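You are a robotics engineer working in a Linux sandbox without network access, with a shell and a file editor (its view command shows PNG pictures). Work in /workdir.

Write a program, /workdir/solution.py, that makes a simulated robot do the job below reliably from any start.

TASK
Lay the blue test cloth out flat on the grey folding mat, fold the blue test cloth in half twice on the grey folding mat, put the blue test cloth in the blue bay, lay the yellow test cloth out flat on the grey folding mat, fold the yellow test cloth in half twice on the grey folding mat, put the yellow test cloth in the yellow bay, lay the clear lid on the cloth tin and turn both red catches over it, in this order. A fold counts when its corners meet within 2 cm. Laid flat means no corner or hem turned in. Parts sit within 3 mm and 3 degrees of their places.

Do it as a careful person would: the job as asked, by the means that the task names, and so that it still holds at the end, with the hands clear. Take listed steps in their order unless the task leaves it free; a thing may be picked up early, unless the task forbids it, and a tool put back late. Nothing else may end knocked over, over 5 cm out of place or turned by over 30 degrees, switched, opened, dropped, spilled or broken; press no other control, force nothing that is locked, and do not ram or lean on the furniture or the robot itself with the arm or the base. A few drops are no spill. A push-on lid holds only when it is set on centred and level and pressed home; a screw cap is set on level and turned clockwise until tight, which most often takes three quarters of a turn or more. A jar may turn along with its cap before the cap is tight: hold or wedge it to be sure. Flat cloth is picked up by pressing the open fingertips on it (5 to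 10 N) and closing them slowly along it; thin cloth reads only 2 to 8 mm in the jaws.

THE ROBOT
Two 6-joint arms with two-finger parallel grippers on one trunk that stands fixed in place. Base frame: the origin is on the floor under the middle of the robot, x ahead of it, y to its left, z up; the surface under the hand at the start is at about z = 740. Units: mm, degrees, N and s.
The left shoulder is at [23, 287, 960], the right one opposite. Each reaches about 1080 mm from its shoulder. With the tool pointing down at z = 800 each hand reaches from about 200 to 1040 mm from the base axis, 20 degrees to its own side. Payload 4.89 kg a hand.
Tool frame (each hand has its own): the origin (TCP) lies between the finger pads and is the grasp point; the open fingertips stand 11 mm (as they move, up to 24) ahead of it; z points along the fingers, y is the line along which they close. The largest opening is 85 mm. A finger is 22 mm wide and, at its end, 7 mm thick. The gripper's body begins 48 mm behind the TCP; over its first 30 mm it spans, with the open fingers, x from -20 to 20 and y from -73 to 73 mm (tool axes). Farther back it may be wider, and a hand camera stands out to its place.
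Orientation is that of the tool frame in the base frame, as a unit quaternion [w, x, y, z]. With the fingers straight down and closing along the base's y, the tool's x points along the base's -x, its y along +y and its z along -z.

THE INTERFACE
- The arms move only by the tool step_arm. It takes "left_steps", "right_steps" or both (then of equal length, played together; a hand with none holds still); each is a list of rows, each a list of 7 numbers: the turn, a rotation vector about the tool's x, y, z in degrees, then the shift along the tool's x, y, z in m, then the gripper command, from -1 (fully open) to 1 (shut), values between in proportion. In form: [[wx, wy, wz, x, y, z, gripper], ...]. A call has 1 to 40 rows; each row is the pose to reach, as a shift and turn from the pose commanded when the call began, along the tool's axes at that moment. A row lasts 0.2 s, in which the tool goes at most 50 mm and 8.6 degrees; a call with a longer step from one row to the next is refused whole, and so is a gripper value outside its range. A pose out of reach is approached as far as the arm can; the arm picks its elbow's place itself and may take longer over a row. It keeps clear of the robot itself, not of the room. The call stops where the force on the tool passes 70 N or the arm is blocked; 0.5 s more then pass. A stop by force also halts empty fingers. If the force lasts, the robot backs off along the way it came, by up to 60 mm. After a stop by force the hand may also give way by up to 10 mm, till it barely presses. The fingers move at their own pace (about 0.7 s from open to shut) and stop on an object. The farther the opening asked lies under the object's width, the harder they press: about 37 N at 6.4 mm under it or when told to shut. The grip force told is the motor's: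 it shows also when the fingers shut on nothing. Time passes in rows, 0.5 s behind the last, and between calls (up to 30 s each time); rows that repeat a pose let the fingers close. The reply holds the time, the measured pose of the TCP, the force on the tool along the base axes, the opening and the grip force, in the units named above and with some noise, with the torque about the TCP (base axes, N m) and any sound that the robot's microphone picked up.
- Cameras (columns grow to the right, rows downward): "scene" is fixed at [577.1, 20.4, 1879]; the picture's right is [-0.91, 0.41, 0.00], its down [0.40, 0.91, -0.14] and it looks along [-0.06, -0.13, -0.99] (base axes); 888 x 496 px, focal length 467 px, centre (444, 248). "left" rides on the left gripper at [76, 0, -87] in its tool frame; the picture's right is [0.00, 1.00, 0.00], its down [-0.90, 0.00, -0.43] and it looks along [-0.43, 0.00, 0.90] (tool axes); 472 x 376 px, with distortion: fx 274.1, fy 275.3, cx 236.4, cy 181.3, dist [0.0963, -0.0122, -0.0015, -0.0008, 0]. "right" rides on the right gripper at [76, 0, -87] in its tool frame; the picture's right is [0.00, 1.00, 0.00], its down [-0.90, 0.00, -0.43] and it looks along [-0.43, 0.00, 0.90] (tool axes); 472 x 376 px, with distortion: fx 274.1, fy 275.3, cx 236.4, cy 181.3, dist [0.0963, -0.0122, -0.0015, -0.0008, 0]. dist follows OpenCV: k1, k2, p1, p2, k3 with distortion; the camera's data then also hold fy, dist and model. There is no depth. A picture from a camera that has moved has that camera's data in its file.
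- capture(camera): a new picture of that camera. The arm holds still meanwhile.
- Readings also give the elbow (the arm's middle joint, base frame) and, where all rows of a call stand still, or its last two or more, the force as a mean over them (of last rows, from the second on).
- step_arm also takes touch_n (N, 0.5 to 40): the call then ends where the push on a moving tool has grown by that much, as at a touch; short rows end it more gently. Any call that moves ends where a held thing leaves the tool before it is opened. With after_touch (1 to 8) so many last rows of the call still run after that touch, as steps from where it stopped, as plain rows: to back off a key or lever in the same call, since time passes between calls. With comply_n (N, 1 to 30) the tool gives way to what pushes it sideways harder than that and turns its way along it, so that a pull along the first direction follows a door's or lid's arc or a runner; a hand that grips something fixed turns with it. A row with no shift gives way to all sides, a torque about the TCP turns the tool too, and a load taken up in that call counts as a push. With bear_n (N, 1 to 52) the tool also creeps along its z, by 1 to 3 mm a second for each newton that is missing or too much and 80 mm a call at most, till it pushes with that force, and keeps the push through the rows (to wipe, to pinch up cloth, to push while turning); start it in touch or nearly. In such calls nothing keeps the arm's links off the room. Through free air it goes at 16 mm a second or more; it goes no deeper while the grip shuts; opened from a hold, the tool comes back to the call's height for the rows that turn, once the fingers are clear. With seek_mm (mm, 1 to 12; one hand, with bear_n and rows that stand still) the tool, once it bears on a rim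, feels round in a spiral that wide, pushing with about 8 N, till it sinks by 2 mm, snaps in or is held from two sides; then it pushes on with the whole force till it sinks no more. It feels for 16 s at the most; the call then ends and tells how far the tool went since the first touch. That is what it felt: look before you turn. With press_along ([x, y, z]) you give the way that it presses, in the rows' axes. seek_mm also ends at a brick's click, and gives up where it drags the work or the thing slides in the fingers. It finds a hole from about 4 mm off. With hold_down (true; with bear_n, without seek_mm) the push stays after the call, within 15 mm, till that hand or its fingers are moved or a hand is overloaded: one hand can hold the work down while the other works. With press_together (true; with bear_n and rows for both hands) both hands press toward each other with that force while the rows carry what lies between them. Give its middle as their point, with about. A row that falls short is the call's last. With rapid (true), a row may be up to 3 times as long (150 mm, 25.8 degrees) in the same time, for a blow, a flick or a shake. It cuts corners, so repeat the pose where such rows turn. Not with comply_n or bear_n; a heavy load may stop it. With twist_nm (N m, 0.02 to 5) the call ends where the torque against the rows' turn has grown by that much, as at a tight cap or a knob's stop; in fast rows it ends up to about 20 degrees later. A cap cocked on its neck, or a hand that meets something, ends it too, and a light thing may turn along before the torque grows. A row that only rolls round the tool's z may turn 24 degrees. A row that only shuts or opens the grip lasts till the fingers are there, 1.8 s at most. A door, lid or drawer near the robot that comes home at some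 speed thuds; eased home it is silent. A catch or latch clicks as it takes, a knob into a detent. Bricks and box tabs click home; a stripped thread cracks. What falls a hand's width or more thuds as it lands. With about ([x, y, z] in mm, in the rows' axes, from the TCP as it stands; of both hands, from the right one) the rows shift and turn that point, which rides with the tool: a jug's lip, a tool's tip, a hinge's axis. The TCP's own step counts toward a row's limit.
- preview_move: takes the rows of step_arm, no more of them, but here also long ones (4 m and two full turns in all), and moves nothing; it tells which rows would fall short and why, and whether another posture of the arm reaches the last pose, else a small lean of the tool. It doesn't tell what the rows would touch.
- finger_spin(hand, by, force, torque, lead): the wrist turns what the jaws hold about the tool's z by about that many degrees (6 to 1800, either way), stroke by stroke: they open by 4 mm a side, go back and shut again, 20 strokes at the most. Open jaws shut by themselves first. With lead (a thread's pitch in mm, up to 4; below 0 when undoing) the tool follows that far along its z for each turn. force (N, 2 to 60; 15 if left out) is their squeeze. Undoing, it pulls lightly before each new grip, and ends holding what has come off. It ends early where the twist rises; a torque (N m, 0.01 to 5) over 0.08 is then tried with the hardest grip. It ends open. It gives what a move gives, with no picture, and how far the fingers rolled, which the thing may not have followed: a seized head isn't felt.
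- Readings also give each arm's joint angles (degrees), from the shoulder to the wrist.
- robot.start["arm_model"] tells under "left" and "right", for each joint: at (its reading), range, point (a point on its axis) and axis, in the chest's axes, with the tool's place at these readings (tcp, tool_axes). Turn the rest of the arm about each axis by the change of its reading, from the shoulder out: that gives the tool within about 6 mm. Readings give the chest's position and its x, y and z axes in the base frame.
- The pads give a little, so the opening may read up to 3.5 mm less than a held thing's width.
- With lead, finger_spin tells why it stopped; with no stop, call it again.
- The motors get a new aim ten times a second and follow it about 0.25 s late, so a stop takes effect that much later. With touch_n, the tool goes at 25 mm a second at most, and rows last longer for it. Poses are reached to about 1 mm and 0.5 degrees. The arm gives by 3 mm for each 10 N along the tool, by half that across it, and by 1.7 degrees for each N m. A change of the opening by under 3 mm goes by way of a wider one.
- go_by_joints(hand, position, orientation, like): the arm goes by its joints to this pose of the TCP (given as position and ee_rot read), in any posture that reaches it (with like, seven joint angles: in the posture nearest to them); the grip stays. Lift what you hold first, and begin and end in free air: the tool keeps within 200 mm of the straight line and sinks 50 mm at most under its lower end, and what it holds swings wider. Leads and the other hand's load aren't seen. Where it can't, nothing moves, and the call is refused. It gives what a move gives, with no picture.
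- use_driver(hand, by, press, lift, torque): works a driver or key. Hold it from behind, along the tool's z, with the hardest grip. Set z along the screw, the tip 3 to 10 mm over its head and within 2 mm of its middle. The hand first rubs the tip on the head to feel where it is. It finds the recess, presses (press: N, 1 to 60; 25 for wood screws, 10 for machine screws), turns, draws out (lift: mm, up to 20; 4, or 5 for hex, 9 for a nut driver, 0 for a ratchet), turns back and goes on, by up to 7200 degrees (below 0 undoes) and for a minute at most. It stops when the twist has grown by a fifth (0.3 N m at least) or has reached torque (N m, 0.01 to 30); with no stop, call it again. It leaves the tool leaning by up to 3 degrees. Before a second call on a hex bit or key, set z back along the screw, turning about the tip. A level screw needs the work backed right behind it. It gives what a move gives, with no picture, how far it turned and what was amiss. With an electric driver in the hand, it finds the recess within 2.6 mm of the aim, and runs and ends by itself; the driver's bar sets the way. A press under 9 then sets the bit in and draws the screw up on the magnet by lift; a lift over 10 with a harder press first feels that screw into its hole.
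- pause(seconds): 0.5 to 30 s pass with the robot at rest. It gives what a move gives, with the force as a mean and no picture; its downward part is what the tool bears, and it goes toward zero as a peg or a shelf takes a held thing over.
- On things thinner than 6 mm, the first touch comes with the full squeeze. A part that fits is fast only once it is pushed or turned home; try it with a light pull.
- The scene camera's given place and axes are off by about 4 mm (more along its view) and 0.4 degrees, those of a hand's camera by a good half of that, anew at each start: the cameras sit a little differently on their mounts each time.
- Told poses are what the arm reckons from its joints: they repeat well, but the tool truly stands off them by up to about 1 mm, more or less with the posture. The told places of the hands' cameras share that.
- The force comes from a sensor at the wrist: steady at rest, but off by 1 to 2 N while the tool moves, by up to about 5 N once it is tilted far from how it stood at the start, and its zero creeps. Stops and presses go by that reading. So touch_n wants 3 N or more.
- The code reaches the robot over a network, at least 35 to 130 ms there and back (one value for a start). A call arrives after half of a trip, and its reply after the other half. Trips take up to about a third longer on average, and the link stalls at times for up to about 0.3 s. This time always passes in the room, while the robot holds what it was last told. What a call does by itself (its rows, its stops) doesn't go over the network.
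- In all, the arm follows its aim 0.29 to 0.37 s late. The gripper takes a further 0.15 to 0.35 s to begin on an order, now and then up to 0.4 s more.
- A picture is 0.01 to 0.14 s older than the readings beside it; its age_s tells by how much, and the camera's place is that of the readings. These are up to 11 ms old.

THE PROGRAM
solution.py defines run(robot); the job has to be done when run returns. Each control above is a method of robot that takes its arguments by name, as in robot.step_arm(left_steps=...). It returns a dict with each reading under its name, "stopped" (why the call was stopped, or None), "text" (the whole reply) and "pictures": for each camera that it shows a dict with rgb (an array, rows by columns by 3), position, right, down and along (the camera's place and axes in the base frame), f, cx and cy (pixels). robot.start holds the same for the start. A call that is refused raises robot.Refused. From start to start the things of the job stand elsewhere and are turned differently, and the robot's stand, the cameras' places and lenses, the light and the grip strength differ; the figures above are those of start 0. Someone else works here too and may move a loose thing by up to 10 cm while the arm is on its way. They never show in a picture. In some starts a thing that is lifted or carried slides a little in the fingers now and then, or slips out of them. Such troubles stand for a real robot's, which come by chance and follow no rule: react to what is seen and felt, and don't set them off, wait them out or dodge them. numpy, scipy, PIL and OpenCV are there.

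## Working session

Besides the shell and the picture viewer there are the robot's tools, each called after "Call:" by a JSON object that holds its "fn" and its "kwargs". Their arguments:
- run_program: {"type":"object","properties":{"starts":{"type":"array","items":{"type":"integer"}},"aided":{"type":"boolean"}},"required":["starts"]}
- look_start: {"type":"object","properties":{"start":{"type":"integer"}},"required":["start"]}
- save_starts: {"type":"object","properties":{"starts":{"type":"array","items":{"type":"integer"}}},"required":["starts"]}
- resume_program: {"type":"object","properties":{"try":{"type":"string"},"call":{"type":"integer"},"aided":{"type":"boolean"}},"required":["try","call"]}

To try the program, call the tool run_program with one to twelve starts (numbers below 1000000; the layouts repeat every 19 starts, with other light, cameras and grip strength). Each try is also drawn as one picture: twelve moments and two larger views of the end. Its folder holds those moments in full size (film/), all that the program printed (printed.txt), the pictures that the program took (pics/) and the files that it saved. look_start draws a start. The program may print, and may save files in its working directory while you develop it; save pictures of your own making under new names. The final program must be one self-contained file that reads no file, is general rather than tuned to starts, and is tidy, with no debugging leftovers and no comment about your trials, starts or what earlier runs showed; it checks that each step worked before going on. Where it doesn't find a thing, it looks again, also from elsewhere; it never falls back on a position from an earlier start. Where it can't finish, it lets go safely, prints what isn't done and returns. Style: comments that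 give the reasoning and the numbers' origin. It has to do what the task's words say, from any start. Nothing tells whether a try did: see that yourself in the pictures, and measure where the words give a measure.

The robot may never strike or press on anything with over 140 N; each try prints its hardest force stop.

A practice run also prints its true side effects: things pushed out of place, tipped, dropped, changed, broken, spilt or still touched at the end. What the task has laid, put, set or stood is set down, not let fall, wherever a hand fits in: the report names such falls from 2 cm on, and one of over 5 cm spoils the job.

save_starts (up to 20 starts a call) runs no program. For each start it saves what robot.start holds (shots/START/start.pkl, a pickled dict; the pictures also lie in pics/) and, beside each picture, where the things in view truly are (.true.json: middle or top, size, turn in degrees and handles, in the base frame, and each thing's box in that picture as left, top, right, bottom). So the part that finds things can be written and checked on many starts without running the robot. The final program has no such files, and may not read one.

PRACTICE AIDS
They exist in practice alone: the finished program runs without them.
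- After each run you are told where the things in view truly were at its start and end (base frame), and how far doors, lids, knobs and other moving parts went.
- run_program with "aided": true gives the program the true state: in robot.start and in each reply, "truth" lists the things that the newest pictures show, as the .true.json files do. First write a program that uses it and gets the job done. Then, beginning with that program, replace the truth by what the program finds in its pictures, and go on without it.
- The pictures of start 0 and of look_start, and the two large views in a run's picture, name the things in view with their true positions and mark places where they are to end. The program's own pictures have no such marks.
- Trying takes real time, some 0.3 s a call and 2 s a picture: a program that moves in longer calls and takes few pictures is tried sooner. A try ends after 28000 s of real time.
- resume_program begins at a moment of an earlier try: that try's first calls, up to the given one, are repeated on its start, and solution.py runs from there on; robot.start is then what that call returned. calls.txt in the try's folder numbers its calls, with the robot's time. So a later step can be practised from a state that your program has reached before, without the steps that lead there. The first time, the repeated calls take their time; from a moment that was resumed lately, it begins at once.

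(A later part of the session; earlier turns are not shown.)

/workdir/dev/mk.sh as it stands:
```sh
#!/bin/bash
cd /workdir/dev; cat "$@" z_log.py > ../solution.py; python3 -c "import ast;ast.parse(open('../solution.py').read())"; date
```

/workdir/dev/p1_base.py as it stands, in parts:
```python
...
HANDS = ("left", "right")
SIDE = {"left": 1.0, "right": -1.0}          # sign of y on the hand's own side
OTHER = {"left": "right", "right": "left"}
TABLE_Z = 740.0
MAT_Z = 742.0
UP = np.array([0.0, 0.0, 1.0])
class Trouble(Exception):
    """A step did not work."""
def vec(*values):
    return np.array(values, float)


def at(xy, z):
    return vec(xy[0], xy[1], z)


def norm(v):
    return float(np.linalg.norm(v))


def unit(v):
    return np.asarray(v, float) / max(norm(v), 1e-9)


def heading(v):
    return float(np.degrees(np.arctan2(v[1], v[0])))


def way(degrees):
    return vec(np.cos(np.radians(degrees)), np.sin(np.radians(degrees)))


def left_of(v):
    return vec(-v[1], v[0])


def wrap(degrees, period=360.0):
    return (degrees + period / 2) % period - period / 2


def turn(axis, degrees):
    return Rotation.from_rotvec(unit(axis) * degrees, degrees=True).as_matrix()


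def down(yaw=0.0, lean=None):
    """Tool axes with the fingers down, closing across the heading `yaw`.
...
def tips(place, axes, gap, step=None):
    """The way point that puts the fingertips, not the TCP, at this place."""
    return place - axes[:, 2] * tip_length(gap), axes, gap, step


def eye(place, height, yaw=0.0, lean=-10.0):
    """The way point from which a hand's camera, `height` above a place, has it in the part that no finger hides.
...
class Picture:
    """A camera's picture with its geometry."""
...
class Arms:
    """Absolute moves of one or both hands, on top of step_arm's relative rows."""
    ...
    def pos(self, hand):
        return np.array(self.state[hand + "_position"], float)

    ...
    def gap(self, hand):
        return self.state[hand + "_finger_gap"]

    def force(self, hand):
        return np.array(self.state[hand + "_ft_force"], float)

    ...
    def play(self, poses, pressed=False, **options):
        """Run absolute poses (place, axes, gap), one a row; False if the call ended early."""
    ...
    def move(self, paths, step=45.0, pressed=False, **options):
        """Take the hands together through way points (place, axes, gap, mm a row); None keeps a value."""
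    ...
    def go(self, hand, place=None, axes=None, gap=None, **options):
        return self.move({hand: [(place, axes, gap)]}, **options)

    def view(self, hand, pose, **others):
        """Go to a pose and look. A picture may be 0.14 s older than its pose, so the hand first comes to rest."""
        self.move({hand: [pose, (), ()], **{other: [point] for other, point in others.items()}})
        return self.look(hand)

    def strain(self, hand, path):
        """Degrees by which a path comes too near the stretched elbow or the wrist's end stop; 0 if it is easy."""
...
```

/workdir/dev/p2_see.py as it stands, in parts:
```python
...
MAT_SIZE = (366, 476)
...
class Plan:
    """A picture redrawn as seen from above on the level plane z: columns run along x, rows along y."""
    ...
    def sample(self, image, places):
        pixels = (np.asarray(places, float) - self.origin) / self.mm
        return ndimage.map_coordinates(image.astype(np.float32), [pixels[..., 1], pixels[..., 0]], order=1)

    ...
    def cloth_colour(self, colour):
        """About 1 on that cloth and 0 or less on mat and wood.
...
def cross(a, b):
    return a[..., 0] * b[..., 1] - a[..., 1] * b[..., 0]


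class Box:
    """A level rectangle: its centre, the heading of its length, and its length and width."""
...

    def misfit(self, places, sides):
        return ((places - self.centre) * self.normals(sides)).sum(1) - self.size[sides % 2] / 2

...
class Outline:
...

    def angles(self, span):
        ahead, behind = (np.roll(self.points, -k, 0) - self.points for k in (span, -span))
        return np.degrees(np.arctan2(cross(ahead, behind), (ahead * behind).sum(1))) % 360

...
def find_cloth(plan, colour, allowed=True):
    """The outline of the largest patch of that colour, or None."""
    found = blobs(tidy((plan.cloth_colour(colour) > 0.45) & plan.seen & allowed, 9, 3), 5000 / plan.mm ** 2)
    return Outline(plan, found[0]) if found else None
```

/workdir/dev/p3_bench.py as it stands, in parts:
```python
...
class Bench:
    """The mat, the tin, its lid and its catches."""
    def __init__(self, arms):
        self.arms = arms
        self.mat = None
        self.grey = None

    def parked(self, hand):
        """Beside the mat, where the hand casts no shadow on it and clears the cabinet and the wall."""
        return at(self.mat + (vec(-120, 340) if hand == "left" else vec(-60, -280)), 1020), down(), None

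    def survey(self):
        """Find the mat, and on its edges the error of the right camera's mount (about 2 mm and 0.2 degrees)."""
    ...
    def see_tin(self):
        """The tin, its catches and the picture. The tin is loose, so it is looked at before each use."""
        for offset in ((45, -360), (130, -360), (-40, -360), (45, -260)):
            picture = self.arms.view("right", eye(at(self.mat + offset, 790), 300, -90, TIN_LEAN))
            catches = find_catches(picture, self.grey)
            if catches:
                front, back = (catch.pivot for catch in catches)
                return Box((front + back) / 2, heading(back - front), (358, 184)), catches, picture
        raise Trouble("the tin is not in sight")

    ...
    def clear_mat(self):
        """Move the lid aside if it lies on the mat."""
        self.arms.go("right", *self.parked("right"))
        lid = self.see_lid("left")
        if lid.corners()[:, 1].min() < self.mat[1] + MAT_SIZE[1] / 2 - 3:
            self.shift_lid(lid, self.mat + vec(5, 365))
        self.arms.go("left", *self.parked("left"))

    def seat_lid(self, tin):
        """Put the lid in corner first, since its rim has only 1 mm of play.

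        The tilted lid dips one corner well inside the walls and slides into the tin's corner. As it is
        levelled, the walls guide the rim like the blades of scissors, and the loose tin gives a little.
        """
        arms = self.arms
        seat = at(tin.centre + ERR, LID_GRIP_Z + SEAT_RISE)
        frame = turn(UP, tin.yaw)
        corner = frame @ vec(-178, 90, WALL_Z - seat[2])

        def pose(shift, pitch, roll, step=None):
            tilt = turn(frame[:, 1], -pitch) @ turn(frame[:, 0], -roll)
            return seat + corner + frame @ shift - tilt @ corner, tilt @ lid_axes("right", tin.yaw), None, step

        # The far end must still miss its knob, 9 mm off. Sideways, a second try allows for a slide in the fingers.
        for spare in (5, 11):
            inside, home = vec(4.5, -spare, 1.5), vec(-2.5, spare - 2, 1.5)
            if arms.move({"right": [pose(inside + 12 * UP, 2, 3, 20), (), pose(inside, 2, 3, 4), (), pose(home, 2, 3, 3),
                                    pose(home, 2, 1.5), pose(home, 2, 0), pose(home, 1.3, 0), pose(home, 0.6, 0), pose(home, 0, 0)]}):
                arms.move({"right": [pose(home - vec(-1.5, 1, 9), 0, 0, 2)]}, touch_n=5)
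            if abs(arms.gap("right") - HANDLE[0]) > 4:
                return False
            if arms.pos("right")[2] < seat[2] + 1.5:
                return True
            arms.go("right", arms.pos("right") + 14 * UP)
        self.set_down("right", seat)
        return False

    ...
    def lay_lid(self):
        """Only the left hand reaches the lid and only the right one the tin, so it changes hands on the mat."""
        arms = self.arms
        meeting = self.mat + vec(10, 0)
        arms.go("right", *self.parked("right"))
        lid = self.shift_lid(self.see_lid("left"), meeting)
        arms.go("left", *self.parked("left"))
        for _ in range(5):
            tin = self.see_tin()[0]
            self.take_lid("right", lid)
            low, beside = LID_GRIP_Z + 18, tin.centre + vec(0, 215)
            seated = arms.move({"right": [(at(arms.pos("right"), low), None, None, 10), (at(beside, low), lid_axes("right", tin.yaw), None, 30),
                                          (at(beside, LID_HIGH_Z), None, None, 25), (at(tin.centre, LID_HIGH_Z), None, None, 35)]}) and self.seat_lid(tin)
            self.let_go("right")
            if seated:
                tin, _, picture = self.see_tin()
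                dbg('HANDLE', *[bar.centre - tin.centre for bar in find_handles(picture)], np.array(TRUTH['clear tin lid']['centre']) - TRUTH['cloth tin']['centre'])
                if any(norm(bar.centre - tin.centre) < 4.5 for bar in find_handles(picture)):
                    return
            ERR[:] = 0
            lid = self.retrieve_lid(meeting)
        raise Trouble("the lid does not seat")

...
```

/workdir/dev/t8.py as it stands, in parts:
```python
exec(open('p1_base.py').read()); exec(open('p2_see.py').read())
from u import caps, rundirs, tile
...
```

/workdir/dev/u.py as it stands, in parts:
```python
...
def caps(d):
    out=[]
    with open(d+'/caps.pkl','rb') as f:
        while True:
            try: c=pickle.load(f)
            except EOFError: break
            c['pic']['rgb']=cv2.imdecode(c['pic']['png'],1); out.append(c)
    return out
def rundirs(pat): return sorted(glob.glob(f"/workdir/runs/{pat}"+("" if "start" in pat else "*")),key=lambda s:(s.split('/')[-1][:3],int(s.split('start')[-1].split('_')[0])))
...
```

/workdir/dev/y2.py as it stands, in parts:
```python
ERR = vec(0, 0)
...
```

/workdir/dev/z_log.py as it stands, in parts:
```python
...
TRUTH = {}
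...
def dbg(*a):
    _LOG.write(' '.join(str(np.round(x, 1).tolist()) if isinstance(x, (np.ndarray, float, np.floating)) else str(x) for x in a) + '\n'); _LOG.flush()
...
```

View /workdir/dev/v/s.jpg

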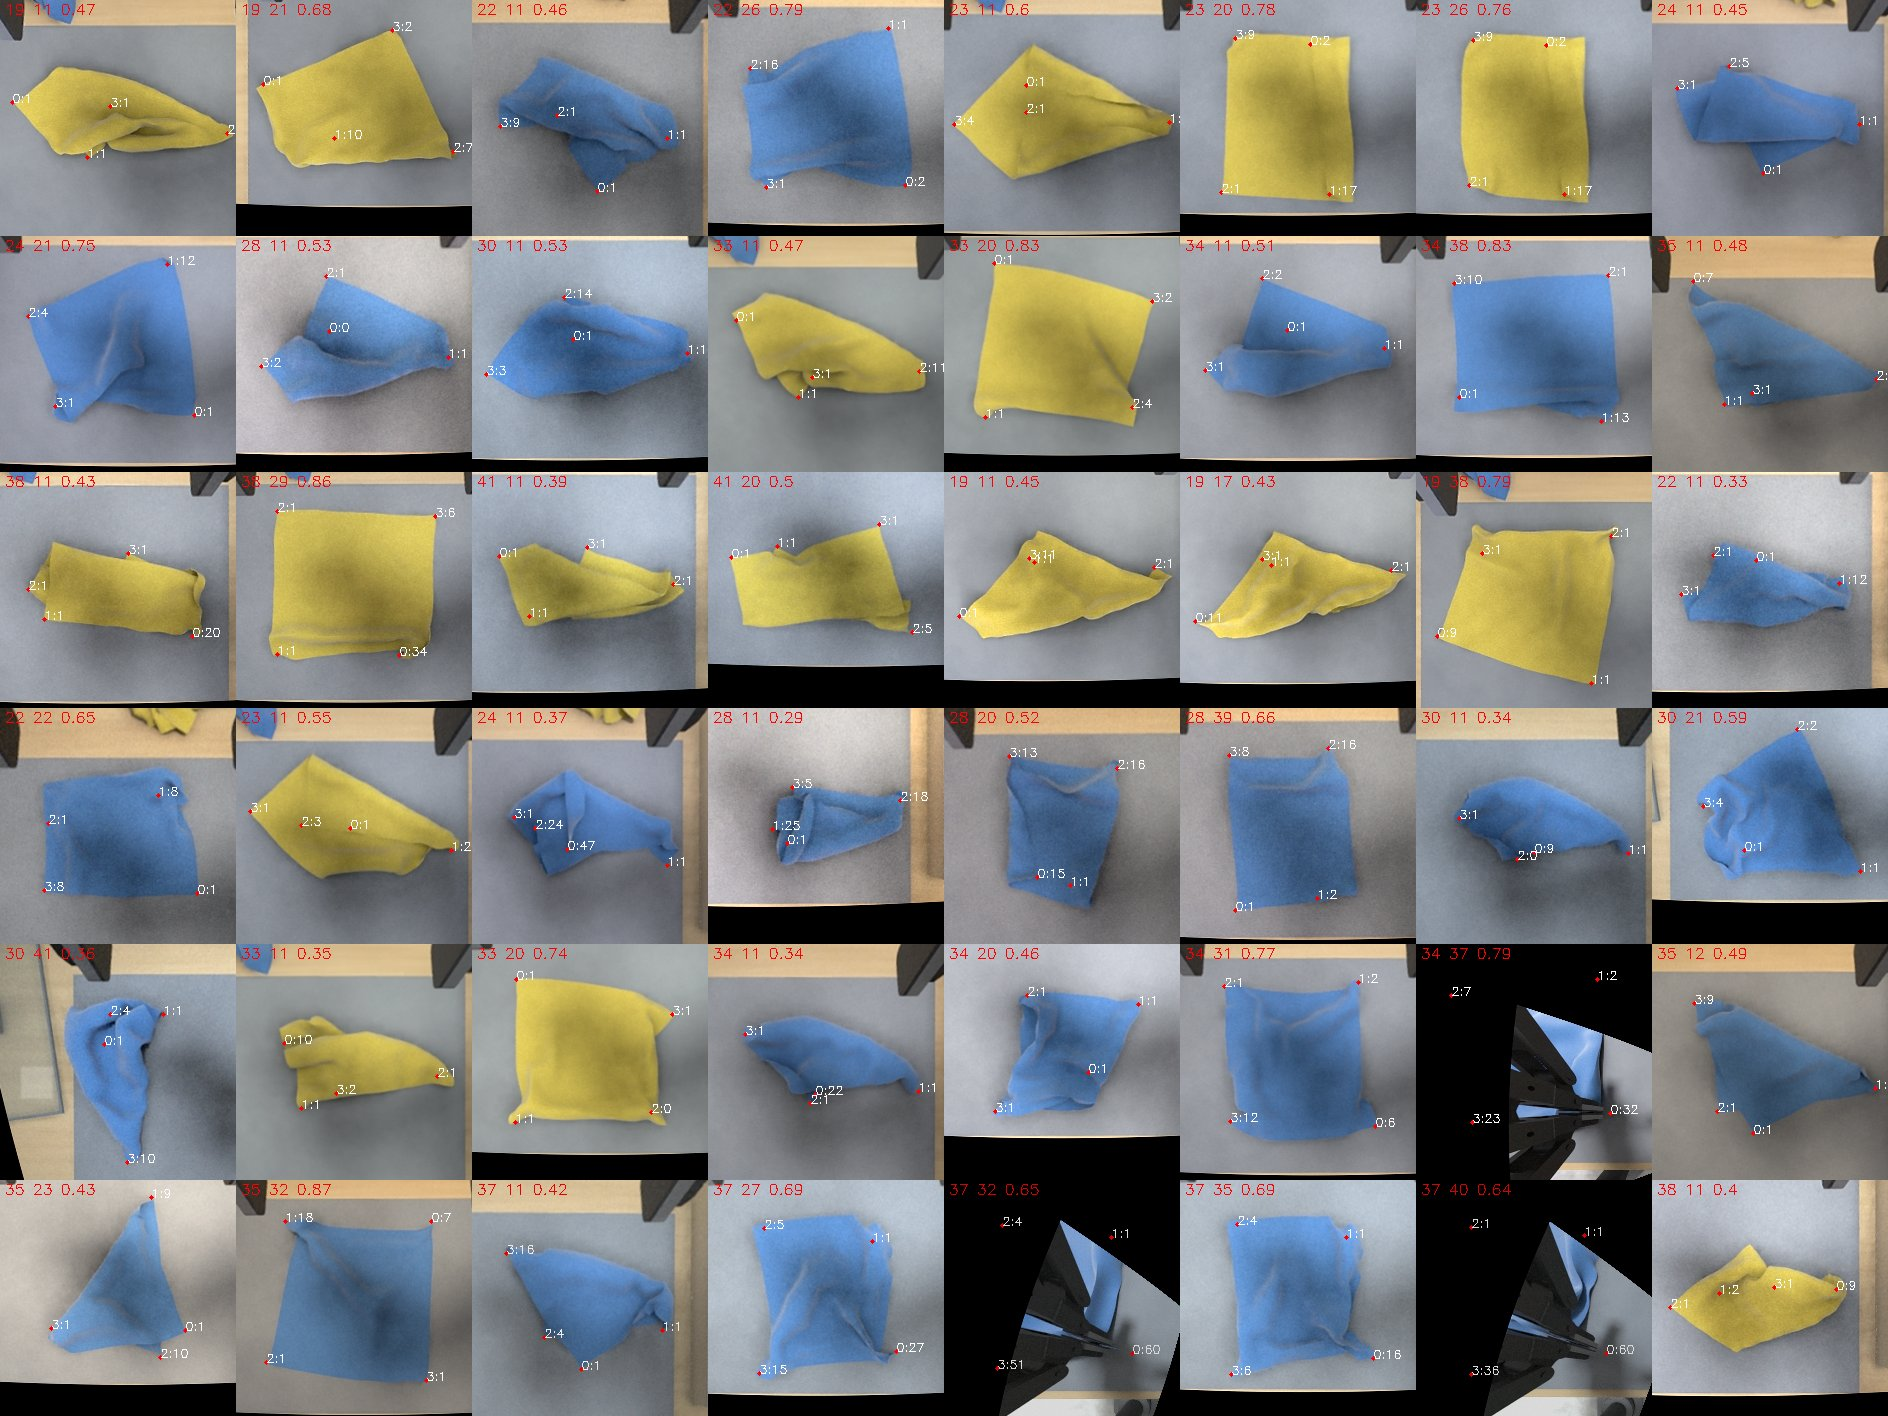

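```bash
cd /workdir/dev; python3 - <<'E'
s=open('p3_bench.py').read()
s=s.replace("tin.centre + ERR,","tin.centre,").replace("            ERR[:] = 0\n","")
import re
s=re.sub(r"\n *dbg\('HANDLE'.*","",s)
s=s.replace("seat[2] + 1.5:","seat[2] + 1.9:")
s=s.replace("        self.grey = None\n","        self.grey = None\n        self.tin = None\n")
s=s.replace("""                return Box((front + back) / 2, heading(back - front), (358, 184)), catches, picture""","""                self.tin = Box((front + back) / 2, heading(back - front), (358, 184))
                return self.tin, catches, picture""")
open('p3_bench.py','w').write(s)
s=open('p2_see.py').read()
s=s.replace('''    def misfit(self, places, sides):''','''    def outside(self, places):
        """How far places lie beyond the sides; below 0 inside."""
        return (np.abs((places - self.centre) @ turn(UP, self.yaw)[:2, :2]) - self.size / 2).max(-1)

    def misfit(self, places, sides):''')
s=s.replace('''    def angles(self, span):''','''    def depth(self, place):
        """How far a place lies inside the rim."""
        return cv2.pointPolygonTest(self.points.astype(np.float32), tuple(map(float, place)), True)

    def nearest(self, place):
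        return int(np.argmin(np.linalg.norm(self.points - place, axis=1)))

    def quad(self):
        """The corners of the four straight sides that fit the rim: near left, near right, far right, far left."""
        centre, _, yaw = cv2.minAreaRect(self.points.astype(np.float32))
        lines = []
        for side in range(4):
            outward = way(wrap(yaw, 90) + 90 + 90 * side)
            out, along = (self.points - centre) @ outward, (self.points - centre) @ left_of(outward)
            chosen = (out > 0.6 * out.max()) & (np.abs(along) < 0.8 * np.abs(along).max())
            slope, offset = np.polyfit(along[chosen], out[chosen], 1) if chosen.sum() > 5 else (0, out.max())
            lines.append((outward - np.clip(slope, -0.5, 0.5) * left_of(outward), offset))
        return np.array([centre + np.linalg.solve(*zip(lines[i], lines[(i + 1) % 4])) for i in range(4)])

    def flaws(self):
        """The quad's side lengths, how far the rim strays from each side, and how much of each corner is missing."""
        quad = self.quad()
        ahead = np.roll(quad, -1, 0)
        strays = [max(abs(self.depth(start + share * (end - start))) for share in np.linspace(0.1, 0.9, 25)) for start, end in zip(quad, ahead)]
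        return np.linalg.norm(ahead - quad, axis=1), np.array(strays), np.array([-self.depth(corner) for corner in quad])

    def angles(self, span):''')
open('p2_see.py','w').write(s)
E
cat > p4_cloth.py <<'E'


CLOTH = 277.0        # a flat cloth's side
BITE = 38.0          # the cloth buckles in waves of 35 mm, so a grip gathers that much and a little more


class Grip:
    """Fingers that bear on the cloth `wide` apart round `start` and meet at `end`.

    `step` is how much higher the finger at `end` stands, on top of the layers.
    """

    def __init__(self, start, end, wide, yaw, step=0.0):
        self.start, self.end, self.wide, self.yaw, self.step = start, end, wide, wrap(yaw, 180), step
        self.floor, self.press = MAT_Z, 1.5

    def facing(self, yaw):
        """The gripper closes alike after a half turn; take the turn that is nearer to this yaw."""
        self.yaw = yaw + wrap(self.yaw - yaw, 180)
        return self

    def feet(self):
        return self.start + np.outer((-1, 1), way(self.yaw + 90)) * (self.wide / 2 + 7)

    def axes(self, gap=0):
        return down(self.yaw, unit(self.end - self.start) * np.degrees(self.step / (max(gap, 16) + 7)))

    def pose(self, gap, lift, step=None):
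        """The way point at which the lowest fingertip edge is `lift` over the floor."""
        axes = self.axes(gap)
        z = self.floor + lift + (gap / 2 + 5) * abs(axes[2, 1])
        return tips(at(self.end + (self.start - self.end) * gap / self.wide, z), axes, gap, step)


def pinch(spot, ridge, wide=45.0):
    """Both fingers on the cloth raise a ridge between them. Only the top layer comes up."""
    return Grip(spot, spot, wide, heading(ridge))


def plough(rim, inward, layers=1, bite=BITE):
    """One finger holds the cloth down while the other sweeps its rim up from the mat, with all its layers."""
    return Grip(rim + inward * (bite - 12) / 2, rim + inward * bite, bite + 12, heading(inward) + 90, STEPS[layers])


STEPS = {1: 1.5, 2: 4.2, 4: 8.0}


class Folder:
    """Spreads, folds and stows one cloth.

    A sharp bend stays in the cloth as a crease, and a creased corner stands up. So all grips keep off the corners.
    """

    def __init__(self, arms, bench, colour):
        self.arms, self.bench, self.colour = arms, bench, colour
        self.mat = Box(bench.mat, 0, MAT_SIZE)
        # Both hands reach best at y = 0; the mat has 70 mm to spare on that side.
        self.middle = bench.mat + vec(0, np.clip(-80 - bench.mat[1], 0, 70))
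        self.held = [self.middle]
        self.random = np.random.default_rng(0)

    def look(self, spot):
        arms = self.arms
        if spot[0] < self.mat.centre[0] + 120:
            pose = eye(at(spot, MAT_Z), 460)
        else:
            pose = eye(at(vec(spot[0], min(spot[1], -20)), MAT_Z), 380, lean=15)
        plan = Plan(arms.view("right", pose, left=self.bench.parked("left")), spot, vec(270, 330), z=MAT_Z + 3, grey=self.bench.grey)
        # The bays are framed in the cloths' colours.
        return find_cloth(plan, self.colour, self.bench.tin.outside(plan.xy) > 8)

    def find(self, first):
        """The cloth's whole outline. Look where it should be, then on the mat and round it."""
        spots = [first, self.middle] + [self.mat.centre + offset for offset in ((330, 120), (330, -160), (0, 250), (0, -150))]
        for spot in spots:
            for _ in range(3):
                outline = self.look(spot)
                if not outline:
                    break
                if outline.whole:
                    return outline
                spot = outline.centre
            if outline:
                return outline
        raise Trouble(f"the {self.colour} cloth is not in sight")

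    def is_free(self, grip):
        """Clear of the tin and the back wall, and no finger has to climb the mat's edge."""
        climbs = self.mat.outside(grip.feet()).max() > -8 and self.mat.outside(grip.end) < 8
        return not climbs and self.bench.tin.outside(grip.feet()).min() > 45 and grip.start[0] < self.mat.centre[0] + 420

    def take(self, grips, force=6.0):
        """Press on the cloth, shut the fingers along it and lift it a little; True if every hand holds some."""
        arms = self.arms
        for grip in grips.values():
            grip.floor = MAT_Z if self.mat.outside(grip.start) < 0 else TABLE_Z
        if not arms.move({h: [g.pose(g.wide, 80), g.pose(g.wide, 25), ()] for h, g in grips.items()}):
            return False
        zero = {h: arms.force(h)[2] for h in grips}
        for attempt in range(4):
            if not arms.move({h: [g.pose(g.wide, -g.press, 9), (), ()] for h, g in grips.items()}, pressed=attempt > 0):
                return False
            felt = {h: arms.force(h)[2] - zero[h] for h in grips}
            # The arm gives by a millimetre for 3 N.
            for hand, grip in grips.items():
                grip.press += 2.0 if felt[hand] < 1 else (force - felt[hand]) / 3.0
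            if min(felt.values()) >= 1:
                break
        dbg('FELT', *felt.values())
        shares = [*np.linspace(1, 0, 8), 0]
        for _ in range(5):
            # The fingers follow their order a row later than the arm does.
            rows = {h: [g.pose(g.wide * now, -g.press + abs(g.press) * max(0, 0.5 - 1.5 * now))[:2] + (g.wide * then,)
                        for now, then in zip(shares, shares[1:])] for h, g in grips.items()}
            if arms.play(rows, pressed=True):
                break
            left = max(arms.gap(h) / g.wide for h, g in grips.items())
            shares = [left] + [share for share in shares if share < left - 0.07 or share == 0]
        arms.move({h: [g.pose(0, 20 + max(0, -g.press), 12)] for h, g in grips.items()}, pressed=True)
        dbg('GRIP', *[arms.gap(h) for h in grips])
        # Empty fingers read under 1 mm.
        return all(arms.gap(h) > 1.0 for h in grips)

    def release(self, hands, onward=vec(0, 0), gap=28):
        """Open, and leave the way that the gripped hem is to fall."""
        places = {h: self.arms.pos(h) + at(30 * onward, 0) for h in hands}
        self.arms.move({h: [(None, None, gap), (), (place + 20 * UP, None, None, 20), (place + 70 * UP,)] for h, place in places.items()})

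    def behind(self, outline, corner):
        """A pinch behind a jutting point, far enough in for both fingers to stand on the cloth."""
        if OPT['early'] == 'B':
            return plough(corner.tip, corner.inward)
        for depth in range(44, 85, 8):
            grip = pinch(corner.tip + depth * corner.inward, corner.inward)
            if min(outline.depth(foot) for foot in grip.feet()) > -2:
                break
        return grip

    def fetch(self, outline):
        """Lift the cloth by a jutting point and draw it out along the mat; a true corner then trails."""
        arms = self.arms
        options = []
        for corner in outline.corners:
            grip = self.behind(outline, corner)
            for hand in HANDS:
                # Pointing down, a hand reaches 925 mm from its arm's base axis.
                reach = norm(grip.start - vec(60, 420 * SIDE[hand]))
                cost = abs(corner.angle - 85) + 0.1 * reach + 10 * max(0, reach - 890) + 200 * (not self.is_free(grip))
                options.append((cost + 40 * (hand == "left") + 25 * self.random.random(), hand, grip))
        _, hand, grip = min(options, key=lambda option: option[0])
        if hand == "left":
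            arms.go("right", *self.bench.parked("right"))
        end = self.middle + vec(0, -165)
        if self.take({hand: grip}):
            # The cloth's diagonal is 390 mm long.
            arms.move({hand: [(at(grip.end - vec(60, 0), 950),), (at(self.middle + vec(30, 205), 1130), down()), (), (),
                              tips(at(end, 765), down(0, vec(0, 20)), 0, 35)]})
            self.held = [end]
        self.release([hand], vec(0, -1))

    def along_hem(self, outline, first, last):
        """Grips on the hem that runs counterclockwise between two corners."""
        along = unit(last - first)
        grips = []
        for corner, sense in ((first, 1), (last, -1)):
            if OPT['final'] == 'V':
                grips.append(pinch(corner + sense * 12 * along + 33 * left_of(along), along))
                continue
            spot = corner + sense * OPT['inset'] * along
            grips.append(plough(spot - left_of(along) * outline.depth(spot), left_of(along)))
        return grips

    def choose(self, outline):
        """Two grips to hang the cloth from, best the ends of a hem.

        What hung lowest last time was free to fall open, so true corners and hems are likeliest there.
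        """
        def trailing(place):
            if len(self.held) == 1:
                return norm(place - self.held[0])
            return abs(cross(unit(self.held[1] - self.held[0]), place - self.held[0]))

        farthest = max(trailing(point) for point in outline.points[::5])
        options = []
        if outline.area > 0.82 * CLOTH ** 2:
            quad = outline.quad()
            for side, (length, stray, _) in enumerate(zip(*outline.flaws())):
                ends = quad[side], quad[(side + 1) % 4]
                score = 1.5 * trailing(np.mean(ends, 0)) / farthest - max(0, abs(length - CLOTH) - 6) / 14 - stray / 8
                options.append((score + 5, self.along_hem(outline, *ends), 'quad'))

        def genuine(corner):
            share = trailing(corner.tip) / farthest
            square = np.exp(-((corner.angle - 90) / 28) ** 2) * (0.5 + 0.5 * min(1, min(corner.edges) / 70))
            return np.log(square * (1.0 if share > 0.9 else 0.7 if share > 0.4 else 0.4) + 0.03)

        for first in outline.corners:
            for last in outline.corners:
                count = (last.index - first.index) % len(outline.points)
                chord = norm(last.tip - first.tip)
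                if not 0 < count <= len(outline.points) / 2:
                    continue
                arc = outline.arc(first.index, first.index + count)
                score = genuine(first) + genuine(last) - 1.4 * (chord > CLOTH + 18) - 0.7 * (2 * count > CLOTH + 35)
                if abs(chord - CLOTH) < 18 and np.abs(cross(arc - arc[0], unit(arc[-1] - arc[0]))).max() < 14 and min(first.angle, last.angle) > 65:
                    options.append((score + 1, self.along_hem(outline, first.tip, last.tip), 'hem'))
                options.append((score + min(0, chord - 220) / 100, [self.behind(outline, first), self.behind(outline, last)], 'points'))
        # Upright hands need 120 mm between them. A little chance keeps a stubborn shape from meeting the same grips again.
        options = [(score + 0.3 * self.random.normal(), grips, kind) for score, grips, kind in options
                   if norm(grips[0].start - grips[1].start) > 125 and all(map(self.is_free, grips))]
        if options:
            dbg('CHOICE', max(options, key=lambda option: option[0])[2], *[f'{k}={v}' for k, v in OPT.items()])
        return max(options, key=lambda option: option[0])[1] if options else None

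    def spread(self, outline, pair):
        """Hang the cloth taut between the hands and draw it down onto the mat, the same face up."""
        arms = self.arms
        grips = dict(zip(HANDS, sorted(pair, key=lambda grip: 0.15 * grip.end[0] - grip.end[1])))
        ends = {h: g.end for h, g in grips.items()}
        span = ends["left"] - ends["right"]
        spin = wrap(90 - heading(span))
        ahead = vec(np.sign(cross(span, outline.centre - ends["right"])), 0)

        def awkward(yaws):
            # The camera stands 85 mm out behind each hand, and must miss the other hand.
            cameras = {h: ends[h] - 85 * way(yaws[h]) for h in HANDS}
            room = min(norm(cameras["left"] - cameras["right"]) + 20, *(norm(cameras[h] - ends[OTHER[h]]) for h in HANDS))
            over = max(abs(SIDE[h] * (yaws[h] + extra) + 21) - 151 for h in HANDS for extra in (0, spin))
            return sum(abs(yaws[h] + spin / 2) for h in HANDS) + 8 * max(0, 140 - room) + 50 * max(0, over)

        yaws = min(({"left": grips["left"].yaw + a, "right": grips["right"].yaw + b} for a in (-180, 0, 180) for b in (-180, 0, 180)), key=awkward)
        dbg('PAIR', ends['left'], ends['right'], 'spin', spin, 'ahead', ahead[0], *yaws.values())
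        if not self.take({h: g.facing(yaws[h]) for h, g in grips.items()}):
            return self.release(HANDS)
        # It hangs over the edge of the mat that its lower hem is to lie at, as far as the arms allow.
        start = vec(np.clip(self.middle[0] - 205 * ahead[0], 250, 745), self.middle[1])
        middle, half = (ends["left"] + ends["right"]) / 2, norm(span) / 2 - 4
        arms.move({h: [(at(middle + share * (start - middle) + SIDE[h] * half * way(90 - spin * (1 - share)), z), down(yaws[h] + spin * share))
                       for share, z in ((0, 850), (0.15, 950), (0.4, 1020), (0.7, 1045), (1, 1045))] for h in HANDS})

        def pull():
            return (arms.force("right")[1] - arms.force("left")[1]) / 2

        for _ in range(3):
            if pull() > 0.75 or min(map(arms.gap, HANDS)) < 1 or arms.move(
                    {h: [(at(start + vec(0, SIDE[h] * 180), 1045), None, None, 3.5)] for h in HANDS}, touch_n=3):
                break
        half = (arms.pos("left")[1] - arms.pos("right")[1]) / 2 - np.clip(1 + 1.2 * pull(), 0, 6)
        dbg('WIDTH', 2 * half, pull(), *map(arms.gap, HANDS))
        end = self.middle + ahead * (CLOTH / 2 - BITE - 4)

        def pose(hand, place, z, tilt=0, step=None, gap=0):
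            return tips(at(place + vec(0, SIDE[hand] * half), z), down(yaws[hand] + spin, -ahead * tilt), gap, step)

        tilt, high = OPT['tilt'], OPT['high']
        for _ in range(3):
            if arms.move({h: [pose(h, start, 1000), pose(h, end - 40 * ahead, 800, tilt, 35), pose(h, end, 775, tilt, 20),
                              pose(h, end, MAT_Z + high, tilt, 10)] for h in HANDS}) or max(map(arms.gap, HANDS)) < 1:
                break
            start = (arms.pos("left") + arms.pos("right"))[:2] / 2
        self.held = [end + vec(0, SIDE[h] * half) for h in HANDS]
        if OPT['final'] == 'V' and high < 5:
            arms.move({h: [pose(h, end + ahead * gap / 2, MAT_Z + high, 0, None, gap) for gap in (8, 16, 24, 32, 40, 46, 46)] for h in HANDS})
            return self.release(HANDS, ahead, 46)
        self.release(HANDS, ahead)

    def is_flat(self, outline):
        """A hem turned in takes 17 mm or more off a side, a corner turned in 12 mm off its tip."""
        lengths, strays, cuts = outline.flaws()
        dbg('FLAWS', outline.area / CLOTH ** 2 * 100, lengths, strays, cuts)
        return np.abs(lengths - CLOTH).max() < 10 and strays.max() < 7 and cuts.max() < 9 and self.mat.outside(outline.points).max() < -5

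    def fold_once(self, flat):
        """Lift the cloth by its middle line, so that the halves hang evenly, and lay it down toward the left."""
        arms = self.arms
        quad = flat.quad()
        near, far = quad[:2].mean(0), quad[2:].mean(0)
        along = unit(far - near)
        grips = {"left": pinch(near + 12 * along, along).facing(0), "right": pinch(far - 12 * along, along).facing(0)}
        if not self.take(grips):
            self.release(HANDS)
            return False
        half = norm(far - near) / 2 - 12
        top = MAT_Z + CLOTH / 2 + 14
        goal = vec(self.mat.centre[0] - 12, min(self.mat.centre[1] + 190, 20))

        def pose(hand, place, z, yaw=0, tilt=0, step=None):
            return tips(at(place - SIDE[hand] * half * way(yaw), z), down(yaw, vec(0, -tilt)), 0, step)

        arms.move({h: [pose(h, (near + far) / 2, MAT_Z + 85, heading(along), 0, 25), pose(h, (near + far) / 2, top, heading(along), 0, 25),
                       pose(h, goal - vec(0, 152), top, 0, 0, 30), (), pose(h, goal - vec(0, 50), MAT_Z + 32, 0, 20, 25),
                       pose(h, goal, MAT_Z + 14, 0, 25, 18)] for h in HANDS})
        self.release(HANDS, vec(0, 1), 24)
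        self.held = [goal + vec(-half, 0), goal + vec(half, 0)]
        return True

    def is_left_behind(self, rim, inward):
        """Whether the right hand's camera still sees cloth where the gripped rim lay."""
        plan = Plan(self.arms.look("right"), rim, vec(40, 40), grey=self.bench.grey)
        places = rim + np.arange(4, 13, 2)[:, None, None] * inward + np.arange(-24, 25, 4)[:, None] * left_of(inward)
        share = np.mean(plan.sample(plan.cloth_colour(self.colour), places) > 0.45)
        dbg('BEHIND', 100 * share, 100 * plan.sample(plan.seen, places).mean())
        return share > 0.4

    def fold_again(self, strip):
        """Carry the near end of the doubled cloth over to the far end."""
        arms = self.arms
        quad = strip.quad()
        across = unit(quad[0] - quad[1] + quad[3] - quad[2])
        along = -left_of(across)
        rim = quad[1] + OPT['inset2'] * unit(quad[0] - quad[1])
        grip = plough(rim, along, 2).facing(90)
        end = quad[2] + OPT['inset2'] * unit(quad[3] - quad[2]) - along * (BITE - OPT['extra'])

        def pose(share, z, tilt, gap=0, step=22, onward=0):
            return tips(at(grip.end + share * (end - grip.end) + onward * along, MAT_Z + z), down(grip.yaw, -along * tilt), gap, step)

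        tilt = OPT['tilt2']
        while tilt > 20 and arms.strain("right", [pose(0.5, 75, 30), pose(1, 15, tilt), pose(1, 39, tilt - 10, 20, onward=42)]) > 0:
            tilt -= 4
        held = self.take({"right": grip}, 7)
        arms.move({"right": [pose(0.2, 52, 0.2 * tilt), ()]})
        behind = self.is_left_behind(rim, along); tell(self.colour, 'held2'); dbg('TILT', tilt)
        if not held or behind or arms.gap("right") > 7:
            arms.move({"right": [pose(0, 12, 0)]})
            self.release(["right"], -along)
            return False
        arms.move({"right": [pose(0.5, 75, 0.6 * tilt), pose(0.8, 49, 0.95 * tilt), pose(1, 15, tilt, step=12), (),
                             pose(1, 24, tilt, 20, onward=-5), (), (), pose(1, 39, tilt - 10, 20, 12, 42), pose(1, 90, 0.3 * tilt, 20, 40, 60)]})
        return True

    def stow(self, packet, bay):
        """Take all four layers by the middle of their open side and draw them in over the tin's near wall."""
        arms = self.arms
        quad = packet.quad()
        rim, inward = quad[1:3].mean(0), left_of(unit(quad[2] - quad[1]))
        size = norm(quad[[0, 3]].mean(0) - rim)
        grip = plough(rim, inward, 4, OPT['bite4']).facing(0)
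        out = way(bay.yaw - 90)

        def pose(place, z, yaw, lean=0, step=None, gap=0):
            return tips(at(place, z), down(yaw, out * lean), gap, step)

        held = self.take({"right": grip}, 7)
        arms.move({"right": [pose(grip.end + 25 * inward, 795, grip.yaw, 0, 20), ()]})
        behind = self.is_left_behind(rim, inward); tell(self.colour, 'held4')
        if not held or behind:
            arms.move({"right": [pose(grip.end, MAT_Z + 16, grip.yaw, 0, 15)]})
            self.release(["right"], -inward)
            return False
        hang = size - OPT['bite4']
        end = bay.centre + out * (size / 2 - OPT['bite4'] + 4)
        lean = OPT['lean4']
        arms.move({"right": [pose(grip.end + 50 * inward, 765 + hang, grip.yaw, 0, 25), pose(bay.centre - 125 * out, 768 + hang, bay.yaw, 0, 30), (),
                             pose(bay.centre - 20 * out, 812, bay.yaw, 0.7 * lean, 20), pose(end - 12 * out, 785, bay.yaw, lean, 15),
                             pose(end, 764, bay.yaw, lean, 12)]})
        place = arms.pos("right")
        arms.move({"right": [(None, None, 26), (), (place + 30 * UP, None, None, 12), (place + at(-50 * out, 130),)]})
        return True
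E
cat > d0.py <<'E'

OPT = dict(early='S', final='E', inset=44, tilt=0, high=12, inset2=60, extra=10, tilt2=52, bite4=38, lean4=22)
def cloth(name): return TRUTH[name + ' test cloth']
def corners(name): return np.array(cloth(name)['own_corners'])
def tell(name, tag=''):
    if name + ' test cloth' in TRUTH: dbg('TRUE', tag, name, corners(name), str(cloth(name)['lies_open']), cloth(name)['top_z'])
E
cat > f1.py <<'E'
def run(robot):
    a = Arms(robot); b = Bench(a)
    rng = np.random.default_rng(int(abs(a.pos('right').sum() * 100) + 1000 * robot.start['pictures']['scene']['f']))
    pick = lambda *v: v[rng.integers(len(v))]
    b.survey(); b.see_tin(); b.clear_mat()
    for colour, off, sx in (('blue', (315, 140), -90), ('yellow', (340, -130), 90)):
        f = Folder(a, b, colour); f.random = rng
        OPT['early'] = pick('S', 'S', 'B')
        o = f.find(b.mat + off); lays = 0
        for it in range(11):
            tell(colour, f'it{it}')
            flat = f.is_flat(o)
            if flat and lays >= 3: break
            if it == 10: break
            OPT.update(pick(dict(final='E', inset=44, tilt=0, high=12), dict(final='E', inset=27, tilt=0, high=12), dict(final='E', inset=44, tilt=-12, high=9),
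                            dict(final='E', inset=44, tilt=15, high=16), dict(final='V', inset=0, tilt=-8, high=4), dict(final='V', inset=0, tilt=0, high=12)))
            pair = f.choose(o) if f.mat.outside(o.centre) < 0 else None
            if pair: f.spread(o, pair); lays += 1
            else: f.fetch(o)
            o = f.find(f.middle)
        OPT.update(inset2=pick(52, 69), extra=10, bite4=pick(38, 46))
        dbg('KW', *[f'{k}={v}' for k, v in OPT.items()])
        for k in range(2):
            ok = f.fold_once(o); o = f.find(f.middle); tell(colour, 'fold1'); dbg('QUAD', o.quad(), *o.flaws())
            if ok: break
        for k in range(3):
            ok = f.fold_again(o); o = f.find(o.centre); tell(colour, 'fold2'); dbg('QUAD', o.quad(), *o.flaws())
            if ok: break
        tin = b.see_tin()[0]; bay = Box(tin.centre + sx * way(tin.yaw), tin.yaw, (174, 174))
        for k in range(3):
            if f.stow(o, bay): break
            o = f.find(o.centre); tell(colour, 'again')
        b.see_tin(); tell(colour, 'bay'); dbg('BAY', bay.centre, b.tin.centre - tin.centre)
    a.move({h: [b.parked(h)] for h in HANDS})
E
cat > t12.py <<'E'
from u import *
exec(open('p1_base.py').read()); exec(open('p2_see.py').read())
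import time
for d in rundirs('009')[:6]:
    for c in caps(d):
        ts=[t for n,t in c['truth'].items() if 'test cloth' in n]
        if c['camera']!='right' or not ts: continue
        t=min(ts,key=lambda t:t['centre'][0])
        if t['lies_open']>=0.88 and t['centre'][0]<700:
            pic=Picture(c['pic']); pl=Plan(pic,t['centre'],vec(220,220),mm=4); ok=pl.seen&(np.hypot(pl.red,pl.blue)<.25); g=np.median(pl.rgb[ok],0)
            t0=time.time(); o=find_cloth(Plan(pic,t['centre'],vec(270,330),z=745,grey=g),t['name'].split()[0])
            print(d[-7:],c['n'],t['lies_open'],round(o.area/277**2,3),*[np.round(x).astype(int) for x in o.flaws()],round(time.time()-t0,2))
print(o.quad())
E
python3 t12.py; ./mk.sh p1_base.py p2_see.py p3_bench.py p4_cloth.py d0.py f1.py
```

```text
start19 31 0.94 0.929 [269 278 263 258] [5 0 8 4] [16 10  9  7] 0.07
start19 40 0.97 0.973 [273 276 274 273] [4 1 1 5] [15 12  8 15] 0.06
start22 36 0.95 0.931 [279 260 263 263] [2 1 5 1] [ 4  8 -2 -1] 0.05
start23 41 0.89 0.875 [273 233 282 248] [ 1  1 11  1] [11  6 -3  5] 0.06
start23 50 0.96 0.944 [275 272 277 255] [1 2 5 3] [17 -1 12  8] 0.05
start24 30 0.98 0.978 [273 279 276 270] [3 4 4 2] [15  5 16  5] 0.05
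start24 39 0.91 0.907 [275 264 277 240] [10  1  1  6] [ 9  6 13 13] 0.05
start24 48 1.0 0.994 [277 276 278 274] [1 1 5 1] [11  6 15  1] 0.06
start28 20 0.97 0.965 [268 279 269 272] [2 2 4 2] [ 4  8  5 13] 0.06
start28 29 0.94 0.927 [272 257 275 259] [9 2 3 1] [ 2 12  5 13] 0.05
start28 38 0.92 0.916 [271 240 279 270] [ 3  2 19  1] [ 4  5  2 19] 0.05
start28 47 0.95 0.94 [277 255 274 266] [9 1 3 1] [ 2  5  7 11] 0.05
start30 20 0.95 0.941 [280 247 267 280] [4 9 5 4] [ 1 15 -9 17] 0.05
start30 29 1.0 0.993 [278 276 277 273] [1 1 4 2] [ 3  1  4 22] 0.06
start30 38 0.98 0.983 [276 276 275 268] [0 1 2 1] [ 4  1 -1  7] 0.06
[[ 458.37115384   94.24608834]
 [ 439.5694215  -180.67282666]
 [ 715.35091363 -194.37838693]
 [ 726.11808194   80.2470847 ]]
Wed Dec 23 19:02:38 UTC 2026
```

```bash
cd /workdir/dev; sed -i 's/cuts.max() < 9/cuts.max() < 16/' p4_cloth.py; sed -i 's/range(11)/range(10)/; s/it == 10/it == 9/' f1.py; ./mk.sh p1_base.py p2_see.py p3_bench.py p4_cloth.py d0.py f1.py
```

```text
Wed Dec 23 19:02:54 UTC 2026
```

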